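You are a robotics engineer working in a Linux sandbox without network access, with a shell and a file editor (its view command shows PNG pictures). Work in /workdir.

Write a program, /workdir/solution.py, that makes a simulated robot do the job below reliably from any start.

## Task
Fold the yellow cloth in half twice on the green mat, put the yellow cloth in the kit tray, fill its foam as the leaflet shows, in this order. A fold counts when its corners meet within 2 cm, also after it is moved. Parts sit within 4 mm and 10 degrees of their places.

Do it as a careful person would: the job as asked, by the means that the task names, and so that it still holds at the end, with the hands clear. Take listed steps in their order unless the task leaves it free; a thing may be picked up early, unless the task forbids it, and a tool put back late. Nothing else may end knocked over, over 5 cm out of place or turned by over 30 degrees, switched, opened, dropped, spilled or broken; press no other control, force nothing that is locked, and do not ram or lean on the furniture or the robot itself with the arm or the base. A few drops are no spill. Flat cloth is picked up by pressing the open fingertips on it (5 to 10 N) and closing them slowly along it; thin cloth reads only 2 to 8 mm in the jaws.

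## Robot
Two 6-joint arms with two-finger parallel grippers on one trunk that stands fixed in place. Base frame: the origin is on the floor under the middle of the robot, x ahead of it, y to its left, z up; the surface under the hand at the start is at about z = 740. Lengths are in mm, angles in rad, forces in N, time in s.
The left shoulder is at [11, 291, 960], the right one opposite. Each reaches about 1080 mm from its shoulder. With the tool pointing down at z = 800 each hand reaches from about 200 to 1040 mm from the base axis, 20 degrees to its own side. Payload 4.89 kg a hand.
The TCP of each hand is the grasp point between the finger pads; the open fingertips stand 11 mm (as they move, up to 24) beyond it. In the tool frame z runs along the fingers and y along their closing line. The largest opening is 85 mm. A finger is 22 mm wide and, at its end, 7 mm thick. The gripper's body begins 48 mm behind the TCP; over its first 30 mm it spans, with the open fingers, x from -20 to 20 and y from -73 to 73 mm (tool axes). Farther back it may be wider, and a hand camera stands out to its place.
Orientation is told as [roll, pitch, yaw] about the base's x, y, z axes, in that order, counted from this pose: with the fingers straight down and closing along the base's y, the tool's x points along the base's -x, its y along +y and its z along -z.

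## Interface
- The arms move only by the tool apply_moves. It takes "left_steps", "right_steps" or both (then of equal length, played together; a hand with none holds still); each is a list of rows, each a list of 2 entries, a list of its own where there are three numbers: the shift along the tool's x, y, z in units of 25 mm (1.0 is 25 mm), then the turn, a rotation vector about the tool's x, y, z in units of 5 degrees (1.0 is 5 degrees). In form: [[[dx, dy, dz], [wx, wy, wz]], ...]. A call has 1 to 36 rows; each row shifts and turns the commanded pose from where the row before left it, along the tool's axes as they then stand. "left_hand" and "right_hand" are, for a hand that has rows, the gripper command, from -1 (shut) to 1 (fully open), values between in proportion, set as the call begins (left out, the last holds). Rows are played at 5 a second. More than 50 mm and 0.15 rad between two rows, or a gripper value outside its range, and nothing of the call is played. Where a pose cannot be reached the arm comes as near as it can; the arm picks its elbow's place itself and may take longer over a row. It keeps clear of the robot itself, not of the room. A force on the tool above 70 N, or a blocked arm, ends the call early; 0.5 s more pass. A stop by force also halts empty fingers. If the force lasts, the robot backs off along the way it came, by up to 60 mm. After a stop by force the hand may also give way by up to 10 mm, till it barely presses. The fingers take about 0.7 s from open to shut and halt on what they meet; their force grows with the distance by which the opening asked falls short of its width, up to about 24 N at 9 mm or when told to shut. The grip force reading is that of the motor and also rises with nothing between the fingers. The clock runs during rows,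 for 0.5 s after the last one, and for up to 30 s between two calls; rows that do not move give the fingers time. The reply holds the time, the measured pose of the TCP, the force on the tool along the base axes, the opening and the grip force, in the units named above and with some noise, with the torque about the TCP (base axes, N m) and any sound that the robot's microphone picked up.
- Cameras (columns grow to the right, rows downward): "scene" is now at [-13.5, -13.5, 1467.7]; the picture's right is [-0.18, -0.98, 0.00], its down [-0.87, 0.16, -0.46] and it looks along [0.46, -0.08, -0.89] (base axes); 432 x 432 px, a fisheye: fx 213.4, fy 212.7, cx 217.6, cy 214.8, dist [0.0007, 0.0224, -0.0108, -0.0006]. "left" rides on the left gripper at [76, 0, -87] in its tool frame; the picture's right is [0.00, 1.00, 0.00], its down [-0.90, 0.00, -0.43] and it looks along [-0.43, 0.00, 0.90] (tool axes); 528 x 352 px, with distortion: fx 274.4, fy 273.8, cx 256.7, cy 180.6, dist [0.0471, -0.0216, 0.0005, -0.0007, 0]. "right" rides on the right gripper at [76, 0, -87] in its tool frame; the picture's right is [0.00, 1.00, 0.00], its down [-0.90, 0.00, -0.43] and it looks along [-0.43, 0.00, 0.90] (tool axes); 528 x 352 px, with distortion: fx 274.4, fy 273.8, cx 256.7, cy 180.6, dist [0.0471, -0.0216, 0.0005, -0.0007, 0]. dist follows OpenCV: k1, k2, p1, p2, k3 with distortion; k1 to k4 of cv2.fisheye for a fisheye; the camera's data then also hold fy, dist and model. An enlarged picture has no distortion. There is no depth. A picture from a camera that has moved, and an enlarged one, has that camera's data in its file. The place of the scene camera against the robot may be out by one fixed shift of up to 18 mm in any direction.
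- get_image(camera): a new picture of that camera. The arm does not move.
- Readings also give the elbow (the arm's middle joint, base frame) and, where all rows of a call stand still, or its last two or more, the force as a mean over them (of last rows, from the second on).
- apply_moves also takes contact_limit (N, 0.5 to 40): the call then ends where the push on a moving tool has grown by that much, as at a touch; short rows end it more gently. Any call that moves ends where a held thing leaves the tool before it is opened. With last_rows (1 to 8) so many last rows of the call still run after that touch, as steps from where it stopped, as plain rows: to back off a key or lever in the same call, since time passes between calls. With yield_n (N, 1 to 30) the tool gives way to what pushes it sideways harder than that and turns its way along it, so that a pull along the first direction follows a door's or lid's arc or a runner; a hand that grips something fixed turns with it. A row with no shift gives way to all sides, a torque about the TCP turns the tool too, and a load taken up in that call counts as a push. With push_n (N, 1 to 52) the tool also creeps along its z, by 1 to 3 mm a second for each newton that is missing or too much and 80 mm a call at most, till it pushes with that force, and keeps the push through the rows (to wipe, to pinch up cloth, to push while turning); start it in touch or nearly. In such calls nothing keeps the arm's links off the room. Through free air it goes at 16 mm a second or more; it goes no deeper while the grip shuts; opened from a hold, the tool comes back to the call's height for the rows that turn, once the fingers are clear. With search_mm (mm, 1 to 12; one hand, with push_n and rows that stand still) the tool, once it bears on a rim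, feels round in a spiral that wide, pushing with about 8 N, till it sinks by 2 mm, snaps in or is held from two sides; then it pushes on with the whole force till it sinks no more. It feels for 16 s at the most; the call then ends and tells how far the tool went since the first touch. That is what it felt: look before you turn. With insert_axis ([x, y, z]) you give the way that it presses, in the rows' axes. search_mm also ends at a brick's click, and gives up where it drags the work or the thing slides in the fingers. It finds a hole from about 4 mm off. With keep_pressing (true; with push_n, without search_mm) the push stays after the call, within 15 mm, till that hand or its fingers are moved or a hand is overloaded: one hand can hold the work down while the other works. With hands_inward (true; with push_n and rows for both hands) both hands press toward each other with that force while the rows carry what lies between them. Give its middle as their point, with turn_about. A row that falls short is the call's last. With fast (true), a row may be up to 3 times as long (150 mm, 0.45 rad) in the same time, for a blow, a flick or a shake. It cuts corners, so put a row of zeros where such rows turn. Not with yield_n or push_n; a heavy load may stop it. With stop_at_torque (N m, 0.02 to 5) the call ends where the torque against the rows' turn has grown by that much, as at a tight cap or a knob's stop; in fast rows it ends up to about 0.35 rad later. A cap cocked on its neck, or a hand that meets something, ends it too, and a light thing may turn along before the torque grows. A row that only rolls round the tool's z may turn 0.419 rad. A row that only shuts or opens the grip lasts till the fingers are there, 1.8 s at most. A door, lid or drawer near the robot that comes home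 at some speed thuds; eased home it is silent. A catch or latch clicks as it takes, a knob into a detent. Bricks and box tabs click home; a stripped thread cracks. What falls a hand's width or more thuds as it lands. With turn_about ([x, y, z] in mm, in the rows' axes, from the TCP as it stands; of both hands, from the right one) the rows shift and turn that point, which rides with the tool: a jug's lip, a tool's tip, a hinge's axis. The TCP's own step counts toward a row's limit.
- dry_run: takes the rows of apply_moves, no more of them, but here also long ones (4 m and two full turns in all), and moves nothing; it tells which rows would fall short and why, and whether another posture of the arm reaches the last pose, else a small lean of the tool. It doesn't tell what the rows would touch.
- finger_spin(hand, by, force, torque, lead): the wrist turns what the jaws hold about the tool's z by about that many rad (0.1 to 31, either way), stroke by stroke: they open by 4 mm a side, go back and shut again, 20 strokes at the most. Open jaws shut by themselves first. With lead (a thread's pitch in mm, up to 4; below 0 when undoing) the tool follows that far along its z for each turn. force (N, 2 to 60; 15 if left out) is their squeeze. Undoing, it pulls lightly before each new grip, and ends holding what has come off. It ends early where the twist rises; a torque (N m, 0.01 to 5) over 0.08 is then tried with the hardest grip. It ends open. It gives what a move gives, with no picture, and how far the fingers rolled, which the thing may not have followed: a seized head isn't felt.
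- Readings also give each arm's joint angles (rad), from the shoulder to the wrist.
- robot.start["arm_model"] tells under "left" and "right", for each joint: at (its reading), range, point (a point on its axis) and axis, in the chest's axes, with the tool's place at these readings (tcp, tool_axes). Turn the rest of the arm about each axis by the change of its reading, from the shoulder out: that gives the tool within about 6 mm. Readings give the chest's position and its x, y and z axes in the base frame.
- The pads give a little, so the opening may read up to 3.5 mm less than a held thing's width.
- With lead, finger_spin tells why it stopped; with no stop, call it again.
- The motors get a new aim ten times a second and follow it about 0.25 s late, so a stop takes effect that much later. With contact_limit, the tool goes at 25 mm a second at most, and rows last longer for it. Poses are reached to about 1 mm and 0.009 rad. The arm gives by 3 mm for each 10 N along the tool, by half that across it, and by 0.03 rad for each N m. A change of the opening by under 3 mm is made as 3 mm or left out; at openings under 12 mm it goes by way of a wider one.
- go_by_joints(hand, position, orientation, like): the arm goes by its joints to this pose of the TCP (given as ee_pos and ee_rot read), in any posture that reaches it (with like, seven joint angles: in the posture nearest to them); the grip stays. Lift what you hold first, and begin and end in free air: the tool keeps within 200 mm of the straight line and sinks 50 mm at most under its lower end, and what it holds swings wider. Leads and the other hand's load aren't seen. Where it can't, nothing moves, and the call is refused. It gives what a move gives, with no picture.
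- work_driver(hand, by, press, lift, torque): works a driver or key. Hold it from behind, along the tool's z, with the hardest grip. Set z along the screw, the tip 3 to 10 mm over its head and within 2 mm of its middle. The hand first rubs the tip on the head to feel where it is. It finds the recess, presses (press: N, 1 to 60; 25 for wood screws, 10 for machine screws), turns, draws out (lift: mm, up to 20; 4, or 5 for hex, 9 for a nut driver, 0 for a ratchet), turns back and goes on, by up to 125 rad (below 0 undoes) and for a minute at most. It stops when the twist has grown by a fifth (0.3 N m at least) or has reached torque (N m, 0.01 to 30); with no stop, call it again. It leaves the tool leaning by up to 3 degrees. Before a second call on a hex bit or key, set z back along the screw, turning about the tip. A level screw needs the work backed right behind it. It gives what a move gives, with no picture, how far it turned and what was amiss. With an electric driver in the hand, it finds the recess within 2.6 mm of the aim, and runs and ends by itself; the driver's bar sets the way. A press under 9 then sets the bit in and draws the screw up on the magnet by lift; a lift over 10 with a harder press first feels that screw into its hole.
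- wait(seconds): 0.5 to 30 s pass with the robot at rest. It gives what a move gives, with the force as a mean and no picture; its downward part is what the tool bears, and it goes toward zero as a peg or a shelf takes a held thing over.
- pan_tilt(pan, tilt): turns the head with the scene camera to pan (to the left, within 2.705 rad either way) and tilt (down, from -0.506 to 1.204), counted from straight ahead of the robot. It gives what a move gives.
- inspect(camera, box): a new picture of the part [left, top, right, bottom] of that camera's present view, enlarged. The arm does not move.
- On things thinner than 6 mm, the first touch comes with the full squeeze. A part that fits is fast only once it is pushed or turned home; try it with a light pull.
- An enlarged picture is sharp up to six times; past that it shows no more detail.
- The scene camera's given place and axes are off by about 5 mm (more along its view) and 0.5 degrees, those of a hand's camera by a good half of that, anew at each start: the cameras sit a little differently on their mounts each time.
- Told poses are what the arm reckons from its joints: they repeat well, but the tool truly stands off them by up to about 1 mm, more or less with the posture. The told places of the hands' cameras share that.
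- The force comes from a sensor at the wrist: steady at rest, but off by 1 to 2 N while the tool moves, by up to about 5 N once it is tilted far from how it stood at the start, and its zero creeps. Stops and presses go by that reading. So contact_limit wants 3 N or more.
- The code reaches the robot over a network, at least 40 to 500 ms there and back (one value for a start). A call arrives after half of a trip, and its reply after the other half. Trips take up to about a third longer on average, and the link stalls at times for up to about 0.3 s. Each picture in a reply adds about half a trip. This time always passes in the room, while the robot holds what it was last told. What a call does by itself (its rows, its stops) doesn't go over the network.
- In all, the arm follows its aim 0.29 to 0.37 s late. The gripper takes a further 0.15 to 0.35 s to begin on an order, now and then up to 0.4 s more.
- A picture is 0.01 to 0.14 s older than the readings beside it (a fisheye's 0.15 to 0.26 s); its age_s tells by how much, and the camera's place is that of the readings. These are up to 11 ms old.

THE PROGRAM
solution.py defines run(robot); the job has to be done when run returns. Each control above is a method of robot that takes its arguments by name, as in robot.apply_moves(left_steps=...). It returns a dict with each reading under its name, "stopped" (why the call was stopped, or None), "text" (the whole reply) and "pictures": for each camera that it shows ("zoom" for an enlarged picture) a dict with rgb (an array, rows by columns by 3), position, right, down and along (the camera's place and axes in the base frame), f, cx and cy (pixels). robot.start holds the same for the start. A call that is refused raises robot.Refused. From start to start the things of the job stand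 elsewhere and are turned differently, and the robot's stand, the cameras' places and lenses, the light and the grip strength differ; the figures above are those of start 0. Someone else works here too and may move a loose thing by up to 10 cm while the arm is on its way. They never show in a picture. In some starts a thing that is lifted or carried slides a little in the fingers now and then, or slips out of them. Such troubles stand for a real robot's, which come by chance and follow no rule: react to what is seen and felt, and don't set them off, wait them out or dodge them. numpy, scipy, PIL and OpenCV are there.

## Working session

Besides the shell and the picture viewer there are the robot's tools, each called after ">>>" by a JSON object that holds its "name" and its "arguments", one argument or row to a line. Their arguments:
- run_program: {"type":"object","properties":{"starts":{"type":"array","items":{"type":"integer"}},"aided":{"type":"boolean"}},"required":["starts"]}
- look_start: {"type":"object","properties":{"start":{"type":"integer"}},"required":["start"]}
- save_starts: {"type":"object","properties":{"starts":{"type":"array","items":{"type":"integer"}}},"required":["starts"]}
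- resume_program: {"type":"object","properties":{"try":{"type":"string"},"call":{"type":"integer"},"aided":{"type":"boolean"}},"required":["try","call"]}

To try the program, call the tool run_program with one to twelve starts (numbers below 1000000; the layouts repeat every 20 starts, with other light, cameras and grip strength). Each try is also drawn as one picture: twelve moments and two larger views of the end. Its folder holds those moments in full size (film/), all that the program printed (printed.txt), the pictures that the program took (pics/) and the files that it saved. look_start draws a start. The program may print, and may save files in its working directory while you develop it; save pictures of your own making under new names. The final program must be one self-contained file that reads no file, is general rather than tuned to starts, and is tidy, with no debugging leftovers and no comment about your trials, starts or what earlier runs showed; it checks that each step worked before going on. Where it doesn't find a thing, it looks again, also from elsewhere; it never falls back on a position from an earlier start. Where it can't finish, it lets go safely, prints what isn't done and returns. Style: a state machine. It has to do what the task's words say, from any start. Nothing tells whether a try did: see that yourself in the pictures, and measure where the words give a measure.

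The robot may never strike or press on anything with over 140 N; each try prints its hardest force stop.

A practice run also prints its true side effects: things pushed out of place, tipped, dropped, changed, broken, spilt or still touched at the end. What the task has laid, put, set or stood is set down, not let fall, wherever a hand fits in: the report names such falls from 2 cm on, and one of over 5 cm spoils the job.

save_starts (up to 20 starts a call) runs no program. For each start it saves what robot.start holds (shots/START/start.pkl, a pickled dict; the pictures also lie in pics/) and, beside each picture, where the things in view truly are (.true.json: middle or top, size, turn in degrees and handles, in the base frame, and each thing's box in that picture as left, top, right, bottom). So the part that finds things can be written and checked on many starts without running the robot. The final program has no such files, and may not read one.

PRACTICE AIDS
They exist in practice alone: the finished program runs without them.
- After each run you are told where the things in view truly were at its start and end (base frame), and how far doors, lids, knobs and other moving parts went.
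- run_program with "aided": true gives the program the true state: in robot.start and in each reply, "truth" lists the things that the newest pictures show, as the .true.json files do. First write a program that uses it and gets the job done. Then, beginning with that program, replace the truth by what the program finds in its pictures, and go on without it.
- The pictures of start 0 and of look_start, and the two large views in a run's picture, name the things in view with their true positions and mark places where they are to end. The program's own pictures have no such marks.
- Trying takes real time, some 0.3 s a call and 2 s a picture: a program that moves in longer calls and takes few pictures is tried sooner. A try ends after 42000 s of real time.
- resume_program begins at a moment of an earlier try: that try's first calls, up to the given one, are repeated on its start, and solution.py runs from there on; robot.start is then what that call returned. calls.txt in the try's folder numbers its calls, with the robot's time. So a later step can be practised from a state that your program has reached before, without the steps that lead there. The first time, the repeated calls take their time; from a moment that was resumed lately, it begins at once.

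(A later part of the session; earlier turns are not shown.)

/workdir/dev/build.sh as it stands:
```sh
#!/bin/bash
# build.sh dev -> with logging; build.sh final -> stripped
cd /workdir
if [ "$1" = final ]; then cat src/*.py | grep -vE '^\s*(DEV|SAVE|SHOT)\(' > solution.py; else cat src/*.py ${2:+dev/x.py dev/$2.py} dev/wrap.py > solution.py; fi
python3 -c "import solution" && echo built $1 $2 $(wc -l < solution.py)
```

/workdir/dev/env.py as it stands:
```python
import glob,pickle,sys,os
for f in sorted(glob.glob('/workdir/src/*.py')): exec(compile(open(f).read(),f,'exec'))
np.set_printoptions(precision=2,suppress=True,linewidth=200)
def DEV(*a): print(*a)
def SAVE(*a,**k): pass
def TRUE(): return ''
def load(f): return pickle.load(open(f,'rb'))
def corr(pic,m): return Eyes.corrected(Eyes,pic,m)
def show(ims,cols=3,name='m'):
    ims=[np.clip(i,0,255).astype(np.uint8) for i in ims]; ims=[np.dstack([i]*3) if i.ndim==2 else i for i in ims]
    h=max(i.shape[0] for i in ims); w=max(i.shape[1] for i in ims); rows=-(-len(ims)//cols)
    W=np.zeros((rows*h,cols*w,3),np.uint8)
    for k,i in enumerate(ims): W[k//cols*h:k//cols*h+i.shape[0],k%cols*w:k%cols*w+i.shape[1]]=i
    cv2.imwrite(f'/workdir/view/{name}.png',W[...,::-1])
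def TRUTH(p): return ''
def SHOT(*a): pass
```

```bash
cd /workdir && cat runs/192_start122/res.txt | cut -c1-220; ls runs/192_start122/ | head -40; cat dev/c1.py dev/x.py | head -80
```

```text
5 look 87282 [298. 304.] -1.1 [[530,368,745],[527,75,745],[811,68,745],[814,353,755]] top 755 sp 411
5   diagonals 816.8 across 300.3 spans [298. 298. 294. 296. 287.] tuck [1.8, 3.2, 1.4, 8.2]
7   stroked 43.9 [[530,368,745],[527,75,745],[811,68,745],[820,358,754]] top 754 sp 411
11 look 87386 [297. 305.] -0.6740341186523438 [[530,368,745],[527,75,745],[811,68,745],[820,358,754]] top 754 sp 411
13   stroked -46.1 [[530,368,745],[527,75,745],[812,68,745],[820,358,754]] top 754 sp 412
17 look 87381 [298. 305.] -0.658538818359375 [[530,368,745],[527,75,745],[812,68,745],[820,358,754]] top 754 sp 412
17   diagonals 821.8 across 300.2 spans [298. 298. 294. 297. 287.] tuck [1.8, 2.9, 1.8, 3.2]
23   pressed {'left': 1.6, 'right': 1.2}
28   take {'left': (2.5, 20.5), 'right': (1.9, 20.8)} [[544,372,745],[536,80,745],[805,72,745],[805,362,754]] top 762 sp 398
32   hangs [2.5, 1.9] [[821,256,756],[814,-30,758],[821,-35,766],[828,255,767]] top 904 sp 291
33   laid [[714,257,745],[714,-35,747],[713,-37,749],[707,254,757]] top 767 sp 294
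46   met [4.7, 1.9] [[714,257,745],[716,238,747],[709,207,750],[707,255,755]] top 769 sp 50
52   zipped [4.0, 2.5] [[714,257,745],[716,238,747],[709,207,750],[707,255,755]] top 772 sp 50
56   hangs [4.0, 2.5] [[823,260,758],[836,256,766],[839,252,760],[833,258,765]] top 906 sp 18
57   laid [[709,261,745],[713,255,754],[714,254,753],[705,259,754]] top 770 sp 12
68 look 23032 [157. 153.] -0.47745513916015625 [[709,261,745],[716,250,752],[714,254,751],[706,261,753]] top 763 sp 15
72   gap seen 12.7 [[709,261,745],[716,250,752],[714,254,751],[706,261,753]] top 763 sp 15
74   pat 5.0 [-0.9  0.   2.3] [[709,261,745],[717,250,748],[715,254,747],[707,262,746]] top 763 sp 16
75   patted [[709,261,745],[717,250,751],[714,254,751],[706,261,751]] top 763 sp 16
79   drawn 32.0 4.4 [-0.2  1.9  4.1] [[709,261,745],[715,257,754],[714,259,753],[704,262,752]] top 764 sp 12
83 look 23162 [155. 155.] -1.1 [[709,261,745],[716,256,752],[713,258,751],[706,263,750]] top 764 sp 12
87   gap seen 6.5 [[709,261,745],[716,256,752],[713,258,751],[706,263,750]] top 764 sp 12
90 look 23129 [156. 154.] -1.4 [[709,261,745],[716,256,752],[713,258,751],[706,263,750]] top 764 sp 12
96   pressed {'left': 5.2, 'right': 7.0}
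105   shut [3.7, 3.1] [[709,261,745],[715,255,752],[713,258,751],[706,263,750]] top 767 sp 12
107   behind 0.0 1.0 [3.7, 2.8]
109   hangs [3.7, 2.8] [[816,-132,792],[826,-130,804],[826,-125,801],[823,-129,803]] top 941 sp 16
115 look 23568 [155. 156.] -1.4 [[698,-128,745],[701,-131,754],[698,-123,754],[694,-125,751]] top 763 sp 10
119   gap seen 7.6 [[698,-128,745],[701,-131,754],[698,-123,754],[694,-125,751]] top 763 sp 10
121   pat 4.4 [-0.3 -0.4  2.3] [[698,-128,745],[701,-130,748],[698,-123,747],[695,-125,745]] top 763 sp 8
122   patted [[698,-128,745],[701,-131,753],[698,-123,753],[695,-125,750]] top 763 sp 9
126   drawn 32.0 3.4 [ 0.1 -1.6  3. ] [[697,-124,745],[697,-122,759],[695,-118,755],[693,-121,752]] top 766 sp 14
130 look 23389 [155. 156.] 0.0 [[697,-123,745],[700,-122,753],[697,-118,752],[694,-120,750]] top 763 sp 9
134   gap seen 4.4 [[697,-123,745],[700,-122,753],[697,-118,752],[694,-120,750]] top 763 sp 9
calls.txt
film
film.png
log.txt
o005_look.png
o011_look.png
o017_look.png
o068_look.png
o072_gap.png
o083_look.png
o087_gap.png
o090_look.png
o115_look.png
o119_gap.png
o130_look.png
o134_gap.png
p002.pkl
p005.pkl
p011.pkl
p017.pkl
p068.pkl
p071.pkl
p072.pkl
p083.pkl
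p086.pkl
p087.pkl
p090.pkl
p107.pkl
p115.pkl
p118.pkl
p119.pkl
p130.pkl
p133.pkl
p134.pkl
pics
printed.txt
res.txt
solution.py

STATES['stow']=STATES['stow']._replace(next=None)
MATS=[[775.0, 180.0], [725.0, 180.0], [725.0, 180.0], [725.0, 180.0], [675.0, 180.0], [675.0, 180.0], [775.0, 80.0], [775.0, 130.0], [725.0, 130.0], [675.0, 180.0], [725.0, 130.0], [725.0, 180.0], [675.0, 180.0], [725.0, 180.0], [675.0, 80.0], [725.0, 80.0], [725.0, 180.0], [675.0, 130.0], [725.0, 130.0], [725.0, 180.0]]
def RUN(): return int(_os.path.basename(_os.getcwd())[:3])
def zs(robot,h,name,box=[157,170,357,290]):
    r=robot.inspect(camera=h,box=box); cv2.imwrite(f'o{SPY.n:03d}_{name}.png',r['pictures']['zoom']['rgb'][::-1,::-1,::-1])
def snap(robot,p,name,half=35):
    q=project(robot.get_image(camera='scene')['pictures']['scene'],p)
    r=robot.inspect(camera='scene',box=[int(q[0]-half),int(q[1]-half*.7),int(q[0]+half),int(q[1]+half*.7)])
    cv2.imwrite(f'o{SPY.n:03d}_{name}.png',r['pictures']['zoom']['rgb'][...,::-1])
def setup(robot,src=None):
    import glob
    a=Arms(robot); a.reading=robot.wait(seconds=0.5); e=Eyes(robot,a); s=int(_os.getcwd().split('start')[-1])
    f=sorted(glob.glob(f'/workdir/runs/*_start{s}/mount.pkl'))
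    if f: e.mount=_pickle.load(open(f[-1],'rb'))
    robot.get_image(camera='scene'); bay=vec(*MATS[s%20])-[95,370]
    c=Cloth(a,e,Frame(bay+[95,370],0)); c.place=vec(*SPY.truth.get('yellow cloth',{'centre':c.place})['centre'][:2])
    return a,e,c,Frame(bay,0),s
```

```bash
cd /workdir && bash dev/build.sh final && python3 dev/unused.py; grep -nE 'DEV|SAVE|SHOT|TRUE|open\(' solution.py; cp solution.py keep/final193.py; rm -rf keep/src193; cp -r src keep/src193
```

```text
built final 1651
unused def release 1575
unused def fill 1607
unused def check 1612
default never overridden bluntness depth
leftover? 773 if not self.lies_open():
leftover? 777 def lies_open(self):
leftover? 802 if self.curled_corners(self.allowed_curl) or not self.lies_open():
leftover? 1580 if self.cloth.lies_open():
longest 144
773:        if not self.lies_open():
777:    def lies_open(self):
802:        if self.curled_corners(self.allowed_curl) or not self.lies_open():
1580:        if self.cloth.lies_open():
```

>>> {"name": "run_program", "arguments": {
  "starts": [130,131,132,133,134,135,136,137,138,139,140,141]
}}

```text
start 130: the program ran to its end; ended at 795 s after 356 calls; force stops 0; side effects: none; picture: runs/193_start130/film.png
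truly, at the start (base frame, mm): yellow cloth middle [765.0, 160.0, 759.0], its own corners [[732.0, 224.0, 764.0], [683.0, 152.0, 745.0], [863.0, 86.0, 745.0], [898.0, 235.0, 745.0]], 36% lying open; green mat top [725.0, 130.0, 744.0], turned 90.0 degrees; kit tray top [630.0, -240.0, 744.0], turned -90.0 degrees; blue spray bottle middle [762.0, -516.0, 789.0], turned 160.0 degrees; red primer bottle middle [791.0, -411.0, 774.0], turned -31.0 degrees; green wax tube middle [669.0, -463.0, 780.0], turned -139.0 degrees; pocket squeegee middle [559.0, -395.0, 789.0], turned -90.0 degrees; felt block middle [852.0, -409.0, 770.0], turned 109.0 degrees; kit tray middle [680.0, -240.0, 755.0], turned -90.0 degrees
truly, at the end (base frame, mm): yellow cloth middle [626.0, -244.0, 748.0], its own corners [[697.0, -182.0, 745.0], [701.0, -179.0, 747.0], [696.0, -170.0, 748.0], [695.0, -180.0, 746.0]], 26% lying open; green mat top [725.0, 130.0, 744.0], turned 90.0 degrees; kit tray top [630.0, -240.0, 744.0], turned -90.0 degrees; blue spray bottle middle [803.0, -177.0, 793.0], turned -140.0 degrees; red primer bottle middle [803.0, -239.0, 778.0], turned -91.0 degrees; green wax tube middle [803.0, -300.0, 784.0], turned -169.0 degrees; pocket squeegee middle [750.0, -190.0, 789.0], turned 90.0 degrees; felt block middle [753.0, -289.0, 774.0], turned 90.0 degrees; kit tray middle [680.0, -240.0, 755.0], turned -90.0 degrees; wax tin middle [480.0, 685.0, 748.0], turned -100.0 degrees; brush middle [580.0, 695.0, 749.0], turned -96.0 degrees; red pack middle [385.0, 695.0, 748.0], turned -87.0 degrees
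The kit is packed.

start 131: the program ran to its end; ended at 967 s after 491 calls; force stops 0; side effects: none; picture: runs/193_start131/film.png
truly, at the start (base frame, mm): yellow cloth middle [712.0, 268.0, 760.0], its own corners [[697.0, 321.0, 745.0], [642.0, 253.0, 745.0], [825.0, 234.0, 745.0], [802.0, 373.0, 745.0]], 31% lying open; green mat top [725.0, 180.0, 744.0], turned 90.0 degrees; kit tray top [630.0, -190.0, 744.0], turned -90.0 degrees; blue spray bottle middle [753.0, -392.0, 789.0], turned 173.0 degrees; red primer bottle middle [735.0, -325.0, 774.0], turned 180.0 degrees; green wax tube middle [492.0, -222.0, 780.0], turned -61.0 degrees; pocket squeegee middle [559.0, -345.0, 789.0], turned -90.0 degrees; felt block middle [501.0, -461.0, 770.0], turned -5.0 degrees; kit tray middle [680.0, -190.0, 755.0], turned -90.0 degrees; cleaning kit leaflet middle [947.0, -314.0, 873.0], turned -89.0 degrees
truly, at the end (base frame, mm): yellow cloth middle [626.0, -191.0, 748.0], its own corners [[695.0, -125.0, 745.0], [696.0, -122.0, 750.0], [696.0, -118.0, 747.0], [694.0, -121.0, 746.0]], 26% lying open; green mat top [725.0, 180.0, 744.0], turned 90.0 degrees; kit tray top [630.0, -190.0, 744.0], turned -90.0 degrees; blue spray bottle middle [802.0, -129.0, 793.0], turned 172.0 degrees; red primer bottle middle [801.0, -190.0, 778.0], turned -120.0 degrees; green wax tube middle [801.0, -251.0, 784.0], turned -33.0 degrees; pocket squeegee middle [750.0, -140.0, 789.0], turned -90.0 degrees; felt block middle [752.0, -239.0, 774.0], turned 90.0 degrees; kit tray middle [680.0, -190.0, 755.0], turned -90.0 degrees; wax tin middle [480.0, 735.0, 748.0], turned -100.0 degrees; brush middle [580.0, 745.0, 749.0], turned -96.0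 degrees
The kit is packed.

start 132: the program ran to its end; ended at 782 s after 357 calls; force stops 0; side effects: none; picture: runs/193_start132/film.png
truly, at the start (base frame, mm): yellow cloth middle [701.0, 238.0, 763.0], its own corners [[696.0, 281.0, 745.0], [611.0, 266.0, 745.0], [772.0, 154.0, 745.0], [843.0, 282.0, 746.0]], 33% lying open; green mat top [675.0, 180.0, 744.0], turned 90.0 degrees; kit tray top [580.0, -190.0, 744.0], turned -90.0 degrees; blue spray bottle middle [337.0, -281.0, 789.0], turned 79.0 degrees; red primer bottle middle [458.0, -436.0, 774.0], turned 142.0 degrees; green wax tube middle [650.0, -427.0, 780.0], turned 102.0 degrees; pocket squeegee middle [509.0, -345.0, 789.0], turned -90.0 degrees; felt block middle [695.0, -379.0, 770.0], turned -166.0 degrees; kit tray middle [630.0, -190.0, 755.0], turned -90.0 degrees; cleaning kit leaflet middle [902.0, -343.0, 873.0], turned -91.0 degrees
truly, at the end (base frame, mm): yellow cloth middle [576.0, -191.0, 748.0], its own corners [[641.0, -120.0, 745.0], [647.0, -124.0, 751.0], [643.0, -121.0, 747.0], [640.0, -119.0, 746.0]], 25% lying open; green mat top [675.0, 180.0, 744.0], turned 90.0 degrees; kit tray top [580.0, -190.0, 744.0], turned -90.0 degrees; blue spray bottle middle [752.0, -126.0, 793.0], turned 78.0 degrees; red primer bottle middle [753.0, -189.0, 778.0], turned -128.0 degrees; green wax tube middle [753.0, -250.0, 784.0], turned 42.0 degrees; pocket squeegee middle [705.0, -141.0, 789.0], turned 90.0 degrees; felt block middle [703.0, -238.0, 774.0], turned -90.0 degrees; kit tray middle [630.0, -190.0, 755.0], turned -90.0 degrees; cleaning kit leaflet middle [902.0, -343.0, 873.0], turned -91.0 degrees; brush middle [530.0, 745.0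, 749.0], turned -96.0 degrees; wax tin middle [430.0, 735.0, 748.0], turned -100.0 degrees
The kit is packed.

start 133: the program ran to its end; ended at 690 s after 360 calls; force stops 0; side effects: none; picture: runs/193_start133/film.png
truly, at the start (base frame, mm): yellow cloth middle [730.0, 157.0, 758.0], its own corners [[719.0, 199.0, 748.0], [652.0, 179.0, 745.0], [799.0, 52.0, 746.0], [872.0, 191.0, 746.0]], 34% lying open; kit tray top [630.0, -190.0, 744.0], turned -90.0 degrees; blue spray bottle middle [454.0, -323.0, 789.0], turned 55.0 degrees; red primer bottle middle [794.0, -337.0, 774.0], turned -56.0 degrees; green wax tube middle [622.0, -387.0, 780.0], turned 159.0 degrees; pocket squeegee middle [559.0, -345.0, 789.0], turned -90.0 degrees; felt block middle [703.0, -481.0, 770.0], turned -176.0 degrees; kit tray middle [680.0, -190.0, 755.0], turned -90.0 degrees
truly, at the end (base frame, mm): yellow cloth middle [628.0, -191.0, 748.0], its own corners [[699.0, -127.0, 745.0], [701.0, -123.0, 751.0], [699.0, -120.0, 751.0], [697.0, -122.0, 745.0]], 25% lying open; green mat top [725.0, 180.0, 744.0], turned 90.0 degrees; kit tray top [631.0, -190.0, 744.0], turned -90.0 degrees; blue spray bottle middle [802.0, -127.0, 793.0], turned 54.0 degrees; red primer bottle middle [803.0, -191.0, 778.0], turned 6.0 degrees; green wax tube middle [803.0, -250.0, 784.0], turned -172.0 degrees; pocket squeegee middle [750.0, -141.0, 789.0], turned 90.0 degrees; felt block middle [754.0, -238.0, 774.0], turned -89.0 degrees; kit tray middle [681.0, -190.0, 755.0], turned -90.0 degrees; wax tin middle [480.0, 735.0, 748.0], turned -100.0 degrees; brush middle [580.0, 745.0, 749.0], turned -96.0 degrees
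The kit is packed.

start 134: the program ran to its end; ended at 752 s after 377 calls; force stops 0; side effects: none; picture: runs/193_start134/film.png
truly, at the start (base frame, mm): yellow cloth middle [714.0, 109.0, 760.0], its own corners [[697.0, 148.0, 745.0], [634.0, 105.0, 745.0], [799.0, 46.0, 745.0], [840.0, 180.0, 751.0]], 30% lying open; green mat top [675.0, 80.0, 744.0], turned 90.0 degrees; kit tray top [580.0, -290.0, 744.0], turned -90.0 degrees; blue spray bottle middle [605.0, -432.0, 789.0], turned -65.0 degrees; red primer bottle middle [592.0, -530.0, 774.0], turned -5.0 degrees; green wax tube middle [385.0, -352.0, 780.0], turned -111.0 degrees; pocket squeegee middle [509.0, -445.0, 789.0], turned -90.0 degrees; felt block middle [701.0, -470.0, 770.0], turned -167.0 degrees; kit tray middle [630.0, -290.0, 755.0], turned -90.0 degrees
truly, at the end (base frame, mm): yellow cloth middle [577.0, -289.0, 748.0], its own corners [[647.0, -223.0, 745.0], [648.0, -222.0, 749.0], [647.0, -218.0, 747.0], [644.0, -217.0, 745.0]], 26% lying open; green mat top [675.0, 80.0, 744.0], turned 90.0 degrees; kit tray top [580.0, -290.0, 744.0], turned -90.0 degrees; blue spray bottle middle [752.0, -228.0, 793.0], turned -66.0 degrees; green wax tube middle [752.0, -349.0, 784.0], turned -142.0 degrees; pocket squeegee middle [701.0, -241.0, 789.0], turned -90.0 degrees; felt block middle [703.0, -339.0, 774.0], turned -90.0 degrees; kit tray middle [630.0, -290.0, 755.0], turned -90.0 degrees; brush middle [530.0, 645.0, 749.0], turned -96.0 degrees; wax tin middle [430.0, 635.0, 748.0], turned -100.0 degrees; red pack middle [335.0, 645.0, 748.0], turned -87.0 degrees; cleaning kit leaflet middle [908.0, -405.0, 873.0], turned -90.0 degrees
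fill: stopped in row 5 (right hand): the held thing left the tool; the commanded pose is now the measured one
The kit is packed.

start 135: the program ran to its end; ended at 729 s after 370 calls; force stops 0; side effects: none; picture: runs/193_start135/film.png
truly, at the start (base frame, mm): yellow cloth middle [758.0, 174.0, 758.0], its own corners [[750.0, 235.0, 745.0], [679.0, 204.0, 745.0], [842.0, 91.0, 745.0], [882.0, 226.0, 746.0]], 36% lying open; green mat top [725.0, 80.0, 744.0], turned 90.0 degrees; kit tray top [630.0, -290.0, 744.0], turned -90.0 degrees; blue spray bottle middle [612.0, -525.0, 789.0], turned -91.0 degrees; red primer bottle middle [650.0, -459.0, 774.0], turned -43.0 degrees; green wax tube middle [695.0, -547.0, 780.0], turned 94.0 degrees; pocket squeegee middle [559.0, -445.0, 789.0], turned -90.0 degrees; felt block middle [394.0, -405.0, 770.0], turned -21.0 degrees; kit tray middle [680.0, -290.0, 755.0], turned -90.0 degrees
truly, at the end (base frame, mm): yellow cloth middle [626.0, -290.0, 748.0], its own corners [[694.0, -220.0, 745.0], [698.0, -222.0, 753.0], [696.0, -220.0, 753.0], [692.0, -216.0, 746.0]], 25% lying open; green mat top [725.0, 80.0, 744.0], turned 90.0 degrees; kit tray top [630.0, -290.0, 744.0], turned -90.0 degrees; blue spray bottle middle [803.0, -228.0, 793.0], turned -91.0 degrees; green wax tube middle [801.0, -351.0, 784.0], turned 168.0 degrees; pocket squeegee middle [755.0, -240.0, 789.0], turned -90.0 degrees; felt block middle [752.0, -338.0, 774.0], turned -91.0 degrees; kit tray middle [680.0, -290.0, 755.0], turned -90.0 degrees; wax tin middle [480.0, 635.0, 748.0], turned -100.0 degrees; brush middle [580.0, 645.0, 749.0], turned -96.0 degrees; red pack middle [385.0, 645.0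, 748.0], turned -87.0 degrees; mailer right inner wall middle [440.0, 746.0, 741.0], turned to 0.0 degrees (shut 90.0, open 0.0)
truly, parts that move: mailer right inner wall turns from 90 (shut) to 0 (open) degrees: 0 at the start, 0 to 0 on the way, 0 at the end
The kit is packed.

start 136: the program ran to its end; ended at 869 s after 424 calls; force stops 0; side effects: none; picture: runs/193_start136/film.png
truly, at the start (base frame, mm): yellow cloth middle [672.0, 249.0, 761.0], its own corners [[585.0, 332.0, 750.0], [595.0, 262.0, 745.0], [746.0, 146.0, 746.0], [799.0, 308.0, 746.0]], 31% lying open; green mat top [725.0, 180.0, 744.0], turned 90.0 degrees; kit tray top [630.0, -190.0, 744.0], turned -90.0 degrees; blue spray bottle middle [810.0, -336.0, 789.0], turned 128.0 degrees; red primer bottle middle [773.0, -403.0, 774.0], turned 47.0 degrees; green wax tube middle [622.0, -375.0, 780.0], turned -115.0 degrees; pocket squeegee middle [559.0, -345.0, 789.0], turned -90.0 degrees; felt block middle [705.0, -354.0, 770.0], turned -51.0 degrees; kit tray middle [680.0, -190.0, 755.0], turned -90.0 degrees
truly, at the end (base frame, mm): yellow cloth middle [627.0, -190.0, 748.0], its own corners [[699.0, -126.0, 745.0], [697.0, -119.0, 748.0], [695.0, -116.0, 747.0], [695.0, -120.0, 745.0]], 26% lying open; green mat top [725.0, 180.0, 744.0], turned 90.0 degrees; kit tray top [630.0, -190.0, 744.0], turned -90.0 degrees; blue spray bottle middle [804.0, -128.0, 793.0], turned 128.0 degrees; red primer bottle middle [802.0, -189.0, 778.0], turned -29.0 degrees; green wax tube middle [802.0, -250.0, 784.0], turned -85.0 degrees; pocket squeegee middle [753.0, -140.0, 789.0], turned -90.0 degrees; felt block middle [752.0, -238.0, 774.0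], turned -90.0 degrees; kit tray middle [680.0, -190.0, 755.0], turned -90.0 degrees; wax tin middle [480.0, 735.0, 748.0], turned -100.0 degrees; brush middle [580.0, 745.0, 749.0], turned -96.0 degrees
The kit is packed.

start 137: the program ran to its end; ended at 1276 s after 670 calls; force stops 0; side effects: none; picture: runs/193_start137/film.png
truly, at the start (base frame, mm): yellow cloth middle [732.0, 137.0, 756.0], its own corners [[721.0, 175.0, 745.0], [654.0, 143.0, 745.0], [838.0, 77.0, 745.0], [859.0, 221.0, 745.0]], 36% lying open; green mat top [675.0, 130.0, 744.0], turned 90.0 degrees; kit tray top [580.0, -240.0, 744.0], turned -90.0 degrees; blue spray bottle middle [757.0, -463.0, 789.0], turned 79.0 degrees; red primer bottle middle [721.0, -408.0, 774.0], turned -75.0 degrees; green wax tube middle [643.0, -397.0, 780.0], turned 21.0 degrees; pocket squeegee middle [509.0, -395.0, 789.0], turned -90.0 degrees; felt block middle [614.0, -513.0, 770.0], turned -19.0 degrees; kit tray middle [630.0, -240.0, 755.0], turned -90.0 degrees
truly, at the end (base frame, mm): yellow cloth middle [583.0, -243.0, 748.0], its own corners [[645.0, -172.0, 747.0], [641.0, -167.0, 750.0], [643.0, -162.0, 752.0], [646.0, -164.0, 754.0]], 26% lying open; green mat top [675.0, 130.0, 744.0], turned 90.0 degrees; kit tray top [580.0, -240.0, 744.0], turned -90.0 degrees; blue spray bottle middle [752.0, -177.0, 793.0], turned 94.0 degrees; red primer bottle middle [750.0, -239.0, 778.0], turned -136.0 degrees; green wax tube middle [753.0, -301.0, 784.0], turned -7.0 degrees; pocket squeegee middle [705.0, -191.0, 789.0], turned -90.0 degrees; felt block middle [702.0, -289.0, 774.0], turned 90.0 degrees; kit tray middle [630.0, -240.0, 755.0],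 turned -90.0 degrees; brush middle [530.0, 695.0, 749.0], turned -96.0 degrees; wax tin middle [430.0, 685.0, 748.0], turned -100.0 degrees; red pack middle [335.0, 695.0, 748.0], turned -87.0 degrees; cleaning kit leaflet middle [926.0, -372.0, 873.0], turned -90.0 degrees
shake_out: stopped in row 7 (right hand): the held thing left the tool; the commanded pose is now the measured one
The kit is packed.

start 138: the program ran to its end; ended at 794 s after 356 calls; force stops 0; side effects: none; picture: runs/193_start138/film.png
truly, at the start (base frame, mm): yellow cloth middle [769.0, 206.0, 760.0], its own corners [[748.0, 249.0, 751.0], [694.0, 212.0, 745.0], [862.0, 117.0, 746.0], [885.0, 272.0, 745.0]], 29% lying open; green mat top [725.0, 130.0, 744.0], turned 90.0 degrees; kit tray top [630.0, -240.0, 744.0], turned -90.0 degrees; blue spray bottle middle [773.0, -467.0, 789.0], turned -32.0 degrees; red primer bottle middle [655.0, -404.0, 774.0], turned -2.0 degrees; green wax tube middle [609.0, -531.0, 780.0], turned -107.0 degrees; pocket squeegee middle [559.0, -395.0, 789.0], turned -90.0 degrees; felt block middle [771.0, -387.0, 770.0], turned 23.0 degrees; kit tray middle [680.0, -240.0, 755.0], turned -90.0 degrees
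truly, at the end (base frame, mm): yellow cloth middle [627.0, -243.0, 748.0], its own corners [[700.0, -181.0, 745.0], [699.0, -175.0, 747.0], [695.0, -170.0, 746.0], [696.0, -173.0, 745.0]], 25% lying open; green mat top [725.0, 130.0, 744.0], turned 90.0 degrees; kit tray top [630.0, -240.0, 744.0], turned -90.0 degrees; blue spray bottle middle [803.0, -177.0, 793.0], turned -62.0 degrees; red primer bottle middle [803.0, -240.0, 778.0], turned 54.0 degrees; green wax tube middle [802.0, -299.0, 784.0], turned 162.0 degrees; pocket squeegee middle [755.0, -190.0, 789.0], turned -90.0 degrees; felt block middle [751.0, -287.0, 774.0], turned 89.0 degrees; kit tray middle [680.0, -240.0, 755.0], turned -90.0 degrees; wax tin middle [480.0, 685.0, 748.0], turned -100.0 degrees; brush middle [580.0, 695.0, 749.0], turned -96.0 degrees; red pack middle [385.0, 695.0, 748.0], turned -87.0 degrees
The kit is packed.

start 139: the program ran to its end; ended at 862 s after 422 calls; force stops 0; side effects: none; picture: runs/193_start139/film.png
truly, at the start (base frame, mm): yellow cloth middle [769.0, 277.0, 758.0], its own corners [[729.0, 314.0, 745.0], [698.0, 250.0, 745.0], [883.0, 256.0, 746.0], [849.0, 394.0, 745.0]], 32% lying open; green mat top [725.0, 180.0, 744.0], turned 90.0 degrees; kit tray top [630.0, -190.0, 744.0], turned -90.0 degrees; blue spray bottle middle [684.0, -444.0, 789.0], turned -6.0 degrees; red primer bottle middle [615.0, -348.0, 774.0], turned 95.0 degrees; green wax tube middle [792.0, -429.0, 780.0], turned -177.0 degrees; pocket squeegee middle [559.0, -345.0, 789.0], turned -90.0 degrees; felt block middle [740.0, -362.0, 770.0], turned -123.0 degrees; kit tray middle [680.0, -190.0, 755.0], turned -90.0 degrees
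truly, at the end (base frame, mm): yellow cloth middle [625.0, -191.0, 748.0], its own corners [[694.0, -127.0, 745.0], [697.0, -123.0, 748.0], [693.0, -119.0, 748.0], [693.0, -122.0, 746.0]], 26% lying open; green mat top [725.0, 180.0, 744.0], turned 90.0 degrees; kit tray top [630.0, -190.0, 744.0], turned -90.0 degrees; blue spray bottle middle [802.0, -128.0, 793.0], turned 69.0 degrees; red primer bottle middle [801.0, -189.0, 778.0], turned 38.0 degrees; green wax tube middle [802.0, -250.0, 784.0], turned -117.0 degrees; pocket squeegee middle [751.0, -141.0, 789.0], turned -90.0 degrees; felt block middle [753.0, -238.0, 774.0], turned -90.0 degrees; kit tray middle [680.0, -190.0, 755.0], turned -90.0 degrees; wax tin middle [480.0, 735.0, 748.0], turned -100.0 degrees; brush middle [580.0, 745.0, 749.0], turned -96.0 degrees
The kit is packed.

start 140: the program ran to its end; ended at 723 s after 363 calls; force stops 0; side effects: none; picture: runs/193_start140/film.png
truly, at the start (base frame, mm): yellow cloth middle [771.0, 245.0, 759.0], its own corners [[745.0, 285.0, 748.0], [690.0, 237.0, 745.0], [881.0, 188.0, 745.0], [884.0, 318.0, 745.0]], 31% lying open; green mat top [775.0, 180.0, 744.0], turned 90.0 degrees; kit tray top [680.0, -190.0, 744.0], turned -90.0 degrees; blue spray bottle middle [791.0, -335.0, 789.0], turned -42.0 degrees; red primer bottle middle [868.0, -366.0, 774.0], turned -27.0 degrees; green wax tube middle [481.0, -212.0, 780.0], turned 6.0 degrees; pocket squeegee middle [609.0, -345.0, 789.0], turned -90.0 degrees; felt block middle [708.0, -438.0, 770.0], turned 129.0 degrees; kit tray middle [730.0, -190.0, 755.0], turned -90.0 degrees
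truly, at the end (base frame, mm): yellow cloth middle [676.0, -192.0, 748.0], its own corners [[746.0, -127.0, 745.0], [749.0, -123.0, 748.0], [747.0, -119.0, 746.0], [744.0, -122.0, 745.0]], 26% lying open; green mat top [775.0, 180.0, 744.0], turned 90.0 degrees; kit tray top [680.0, -190.0, 744.0], turned -90.0 degrees; blue spray bottle middle [853.0, -127.0, 793.0], turned -42.0 degrees; red primer bottle middle [852.0, -189.0, 778.0], turned -87.0 degrees; green wax tube middle [852.0, -249.0, 784.0], turned 37.0 degrees; pocket squeegee middle [800.0, -140.0, 789.0], turned -90.0 degrees; felt block middle [801.0, -238.0, 774.0], turned -90.0 degrees; kit tray middle [730.0, -190.0, 755.0], turned -90.0 degrees; wax tin middle [530.0, 735.0, 748.0], turned -100.0 degrees; red pack middle [435.0, 745.0, 748.0], turned -87.0 degrees; brush middle [630.0, 745.0, 749.0], turned -96.0 degrees
The kit is packed.

start 141: the program ran to its end; ended at 655 s after 365 calls; force stops 0; side effects: none; picture: runs/193_start141/film.png
truly, at the start (base frame, mm): yellow cloth middle [739.0, 270.0, 762.0], its own corners [[701.0, 306.0, 745.0], [654.0, 248.0, 745.0], [836.0, 222.0, 745.0], [853.0, 340.0, 745.0]], 34% lying open; green mat top [725.0, 180.0, 744.0], turned 90.0 degrees; kit tray top [630.0, -190.0, 744.0], turned -90.0 degrees; blue spray bottle middle [658.0, -406.0, 789.0], turned -98.0 degrees; red primer bottle middle [781.0, -449.0, 774.0], turned 80.0 degrees; green wax tube middle [827.0, -351.0, 780.0], turned 20.0 degrees; pocket squeegee middle [559.0, -345.0, 789.0], turned -90.0 degrees; felt block middle [478.0, -296.0, 770.0], turned 130.0 degrees; kit tray middle [680.0, -190.0, 755.0], turned -90.0 degrees
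truly, at the end (base frame, mm): yellow cloth middle [627.0, -191.0, 748.0], its own corners [[695.0, -125.0, 745.0], [700.0, -123.0, 747.0], [695.0, -120.0, 747.0], [694.0, -123.0, 746.0]], 25% lying open; green mat top [725.0, 180.0, 744.0], turned 90.0 degrees; kit tray top [630.0, -190.0, 744.0], turned -90.0 degrees; blue spray bottle middle [802.0, -128.0, 793.0], turned -83.0 degrees; red primer bottle middle [803.0, -189.0, 778.0], turned -9.0 degrees; green wax tube middle [803.0, -251.0, 784.0], turned -10.0 degrees; pocket squeegee middle [752.0, -141.0, 789.0], turned -90.0 degrees; felt block middle [752.0, -240.0, 774.0], turned 90.0 degrees; kit tray middle [680.0, -190.0, 755.0], turned -90.0 degrees; wax tin middle [480.0, 735.0, 748.0], turned -100.0 degrees; brush middle [580.0, 745.0, 749.0], turned -96.0 degrees
The kit is packed.
```

View /workdir/runs/193_start134/film.png

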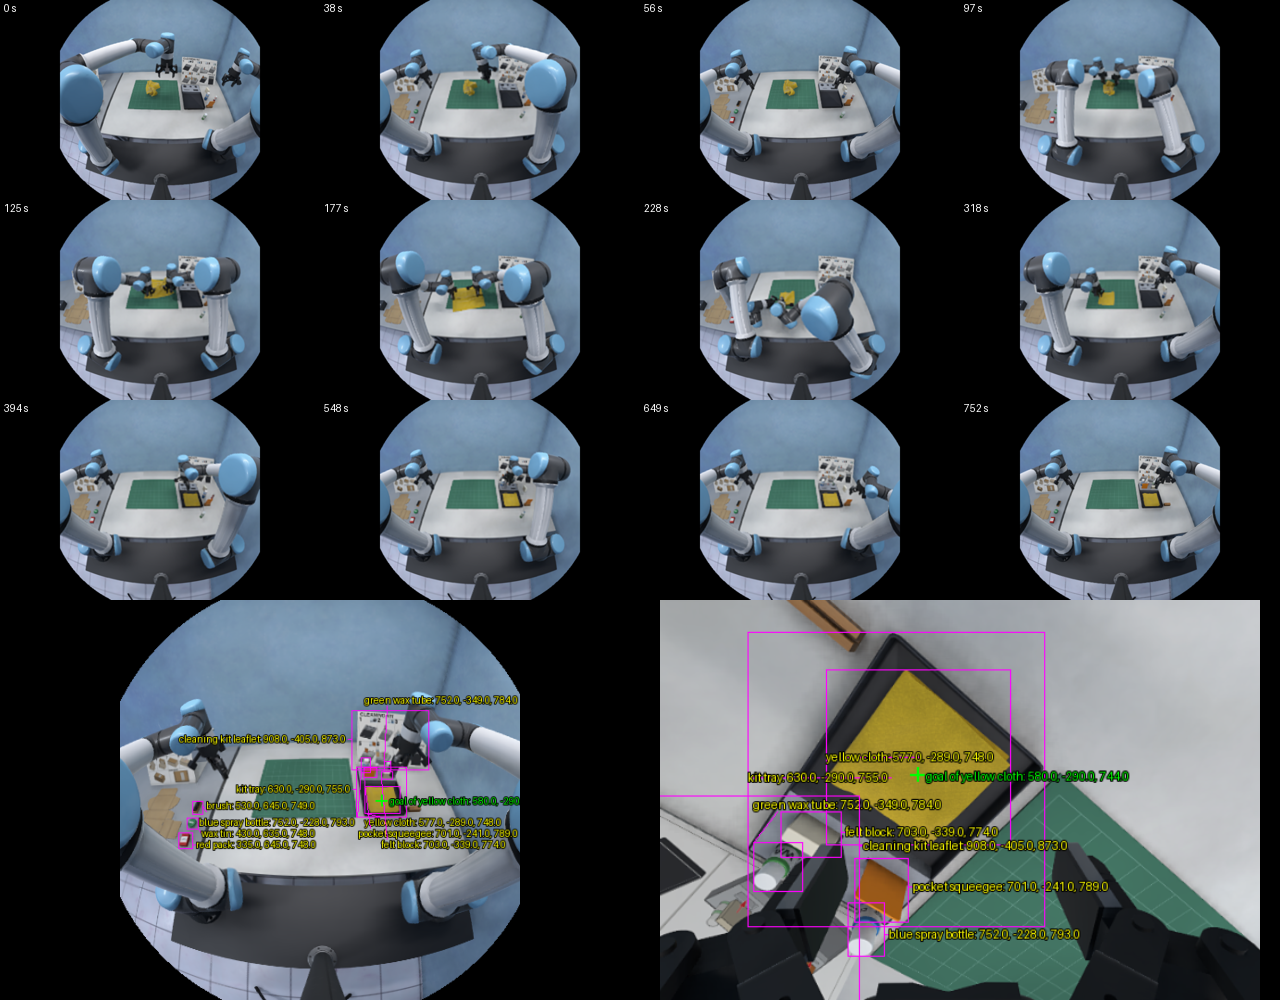

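View /workdir/runs/193_start137/film.png

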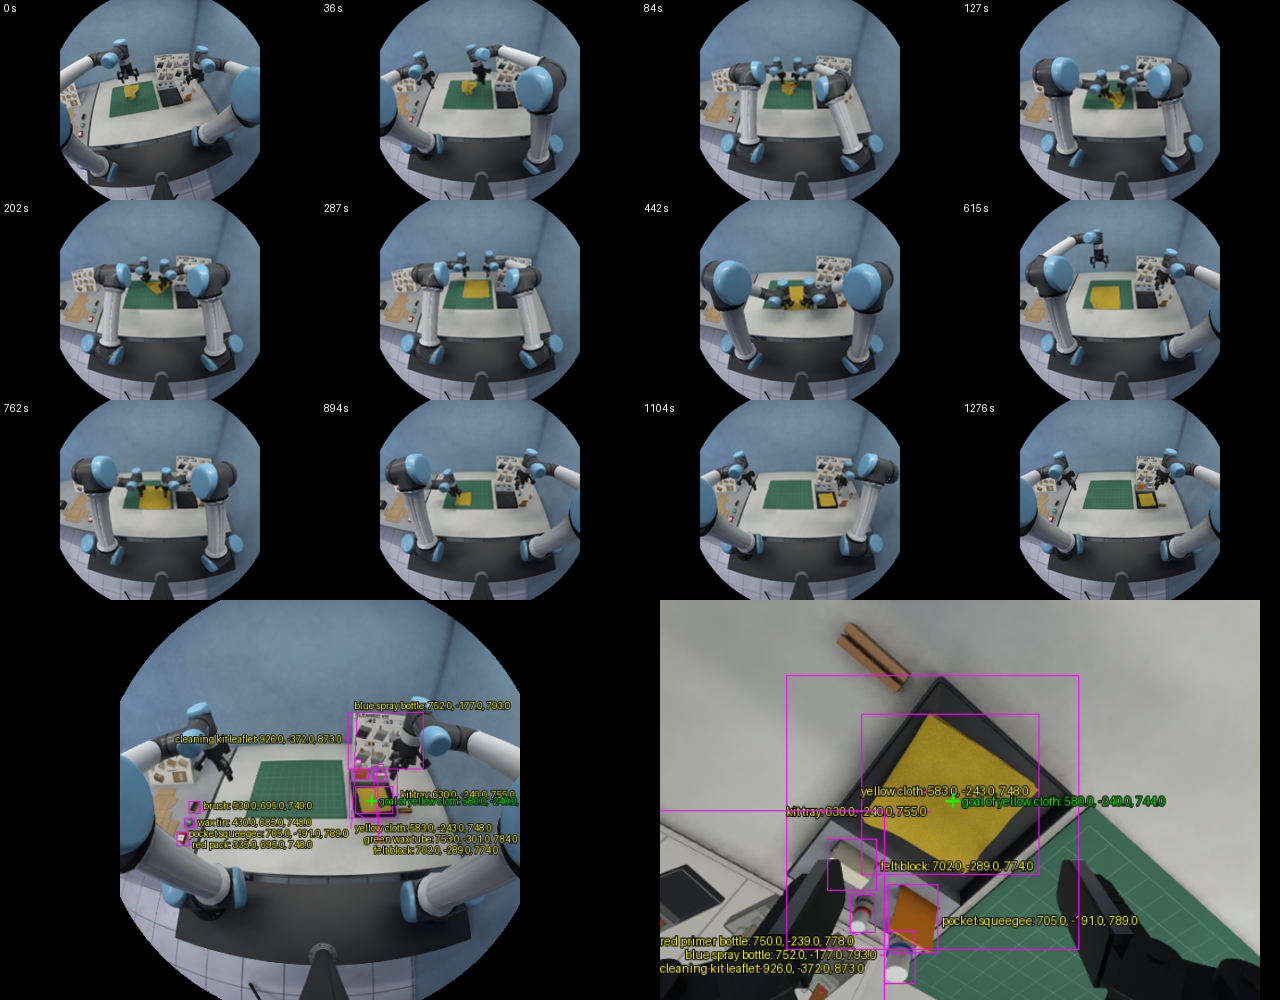

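```bash
cd /workdir; ls runs/193_start134/ runs/193_start134/film; ls runs/193_start134/pics | tail -40 | tr '\n' ' '; echo; ls runs/193_start135/pics | tail -12 | tr '\n' ' '; grep -n "left the tool" runs/193_start134/calls.txt runs/193_start137/calls.txt | cut -c1-250; tail -5 runs/193_start134/calls.txt | cut -c1-250; cat dev/mont.py
```

```text
runs/193_start134/:
calls.txt
film
film.png
pics
printed.txt
solution.py

runs/193_start134/film:
00_0s.png
01_38s.png
02_56s.png
03_97s.png
04_125s.png
05_177s.png
06_228s.png
07_318s.png
08_394s.png
09_548s.png
10_649s.png
11_752s.png
333_right.json 333_right.png 345_right.json 345_right.png 348_right.json 348_right.png 351_right.json 351_right.png 355_right.json 355_right.png 358_right.json 358_right.png 367_right.json 367_right.png 370_right.json 370_right.png 374_right.json 374_right.png 377_right.json 377_right.png 389_right.json 389_right.png 392_right.json 392_right.png 395_right.json 395_right.png 398_right.json 398_right.png 401_right.json 401_right.png 413_right.json 413_right.png 416_right.json 416_right.png 419_right.json 419_right.png 422_right.json 422_right.png 423_zoom.json 423_zoom.png 
393_right.json 393_right.png 404_right.json 404_right.png 407_right.json 407_right.png 411_right.json 411_right.png 414_right.json 414_right.png 415_zoom.json 415_zoom.png 373 743.2 s get_image
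374 743.5 s inspect
375 745.9 s apply_moves
376 746.9 s apply_moves
377 751.9 s apply_moves
import sys,glob,os
from PIL import Image, ImageDraw
def mont(fs,out,cols=3,w=528):
    ims=[Image.open(f).convert('RGB') for f in fs]
    ims=[i.resize((w,int(i.height*w/i.width)),Image.LANCZOS) for i in ims]
    rows=[ims[i:i+cols] for i in range(0,len(ims),cols)]
    H=sum(max(i.height for i in r) for r in rows)
    W=Image.new('RGB',(w*cols,H)); y=0; k=0; d=ImageDraw.Draw(W)
    for r in rows:
        for j,i in enumerate(r):
            W.paste(i,(j*w,y)); d.text((j*w+3,y+3),'/'.join(fs[k].split('/')[1:]).replace('pics/',''),fill=(255,0,0)); k+=1
        y+=max(i.height for i in r)
    W.save(out)
if __name__=='__main__':
    cols=int(sys.argv[1]); w=int(sys.argv[2]); mont(sys.argv[3:],'view/m.png',cols,w)
```

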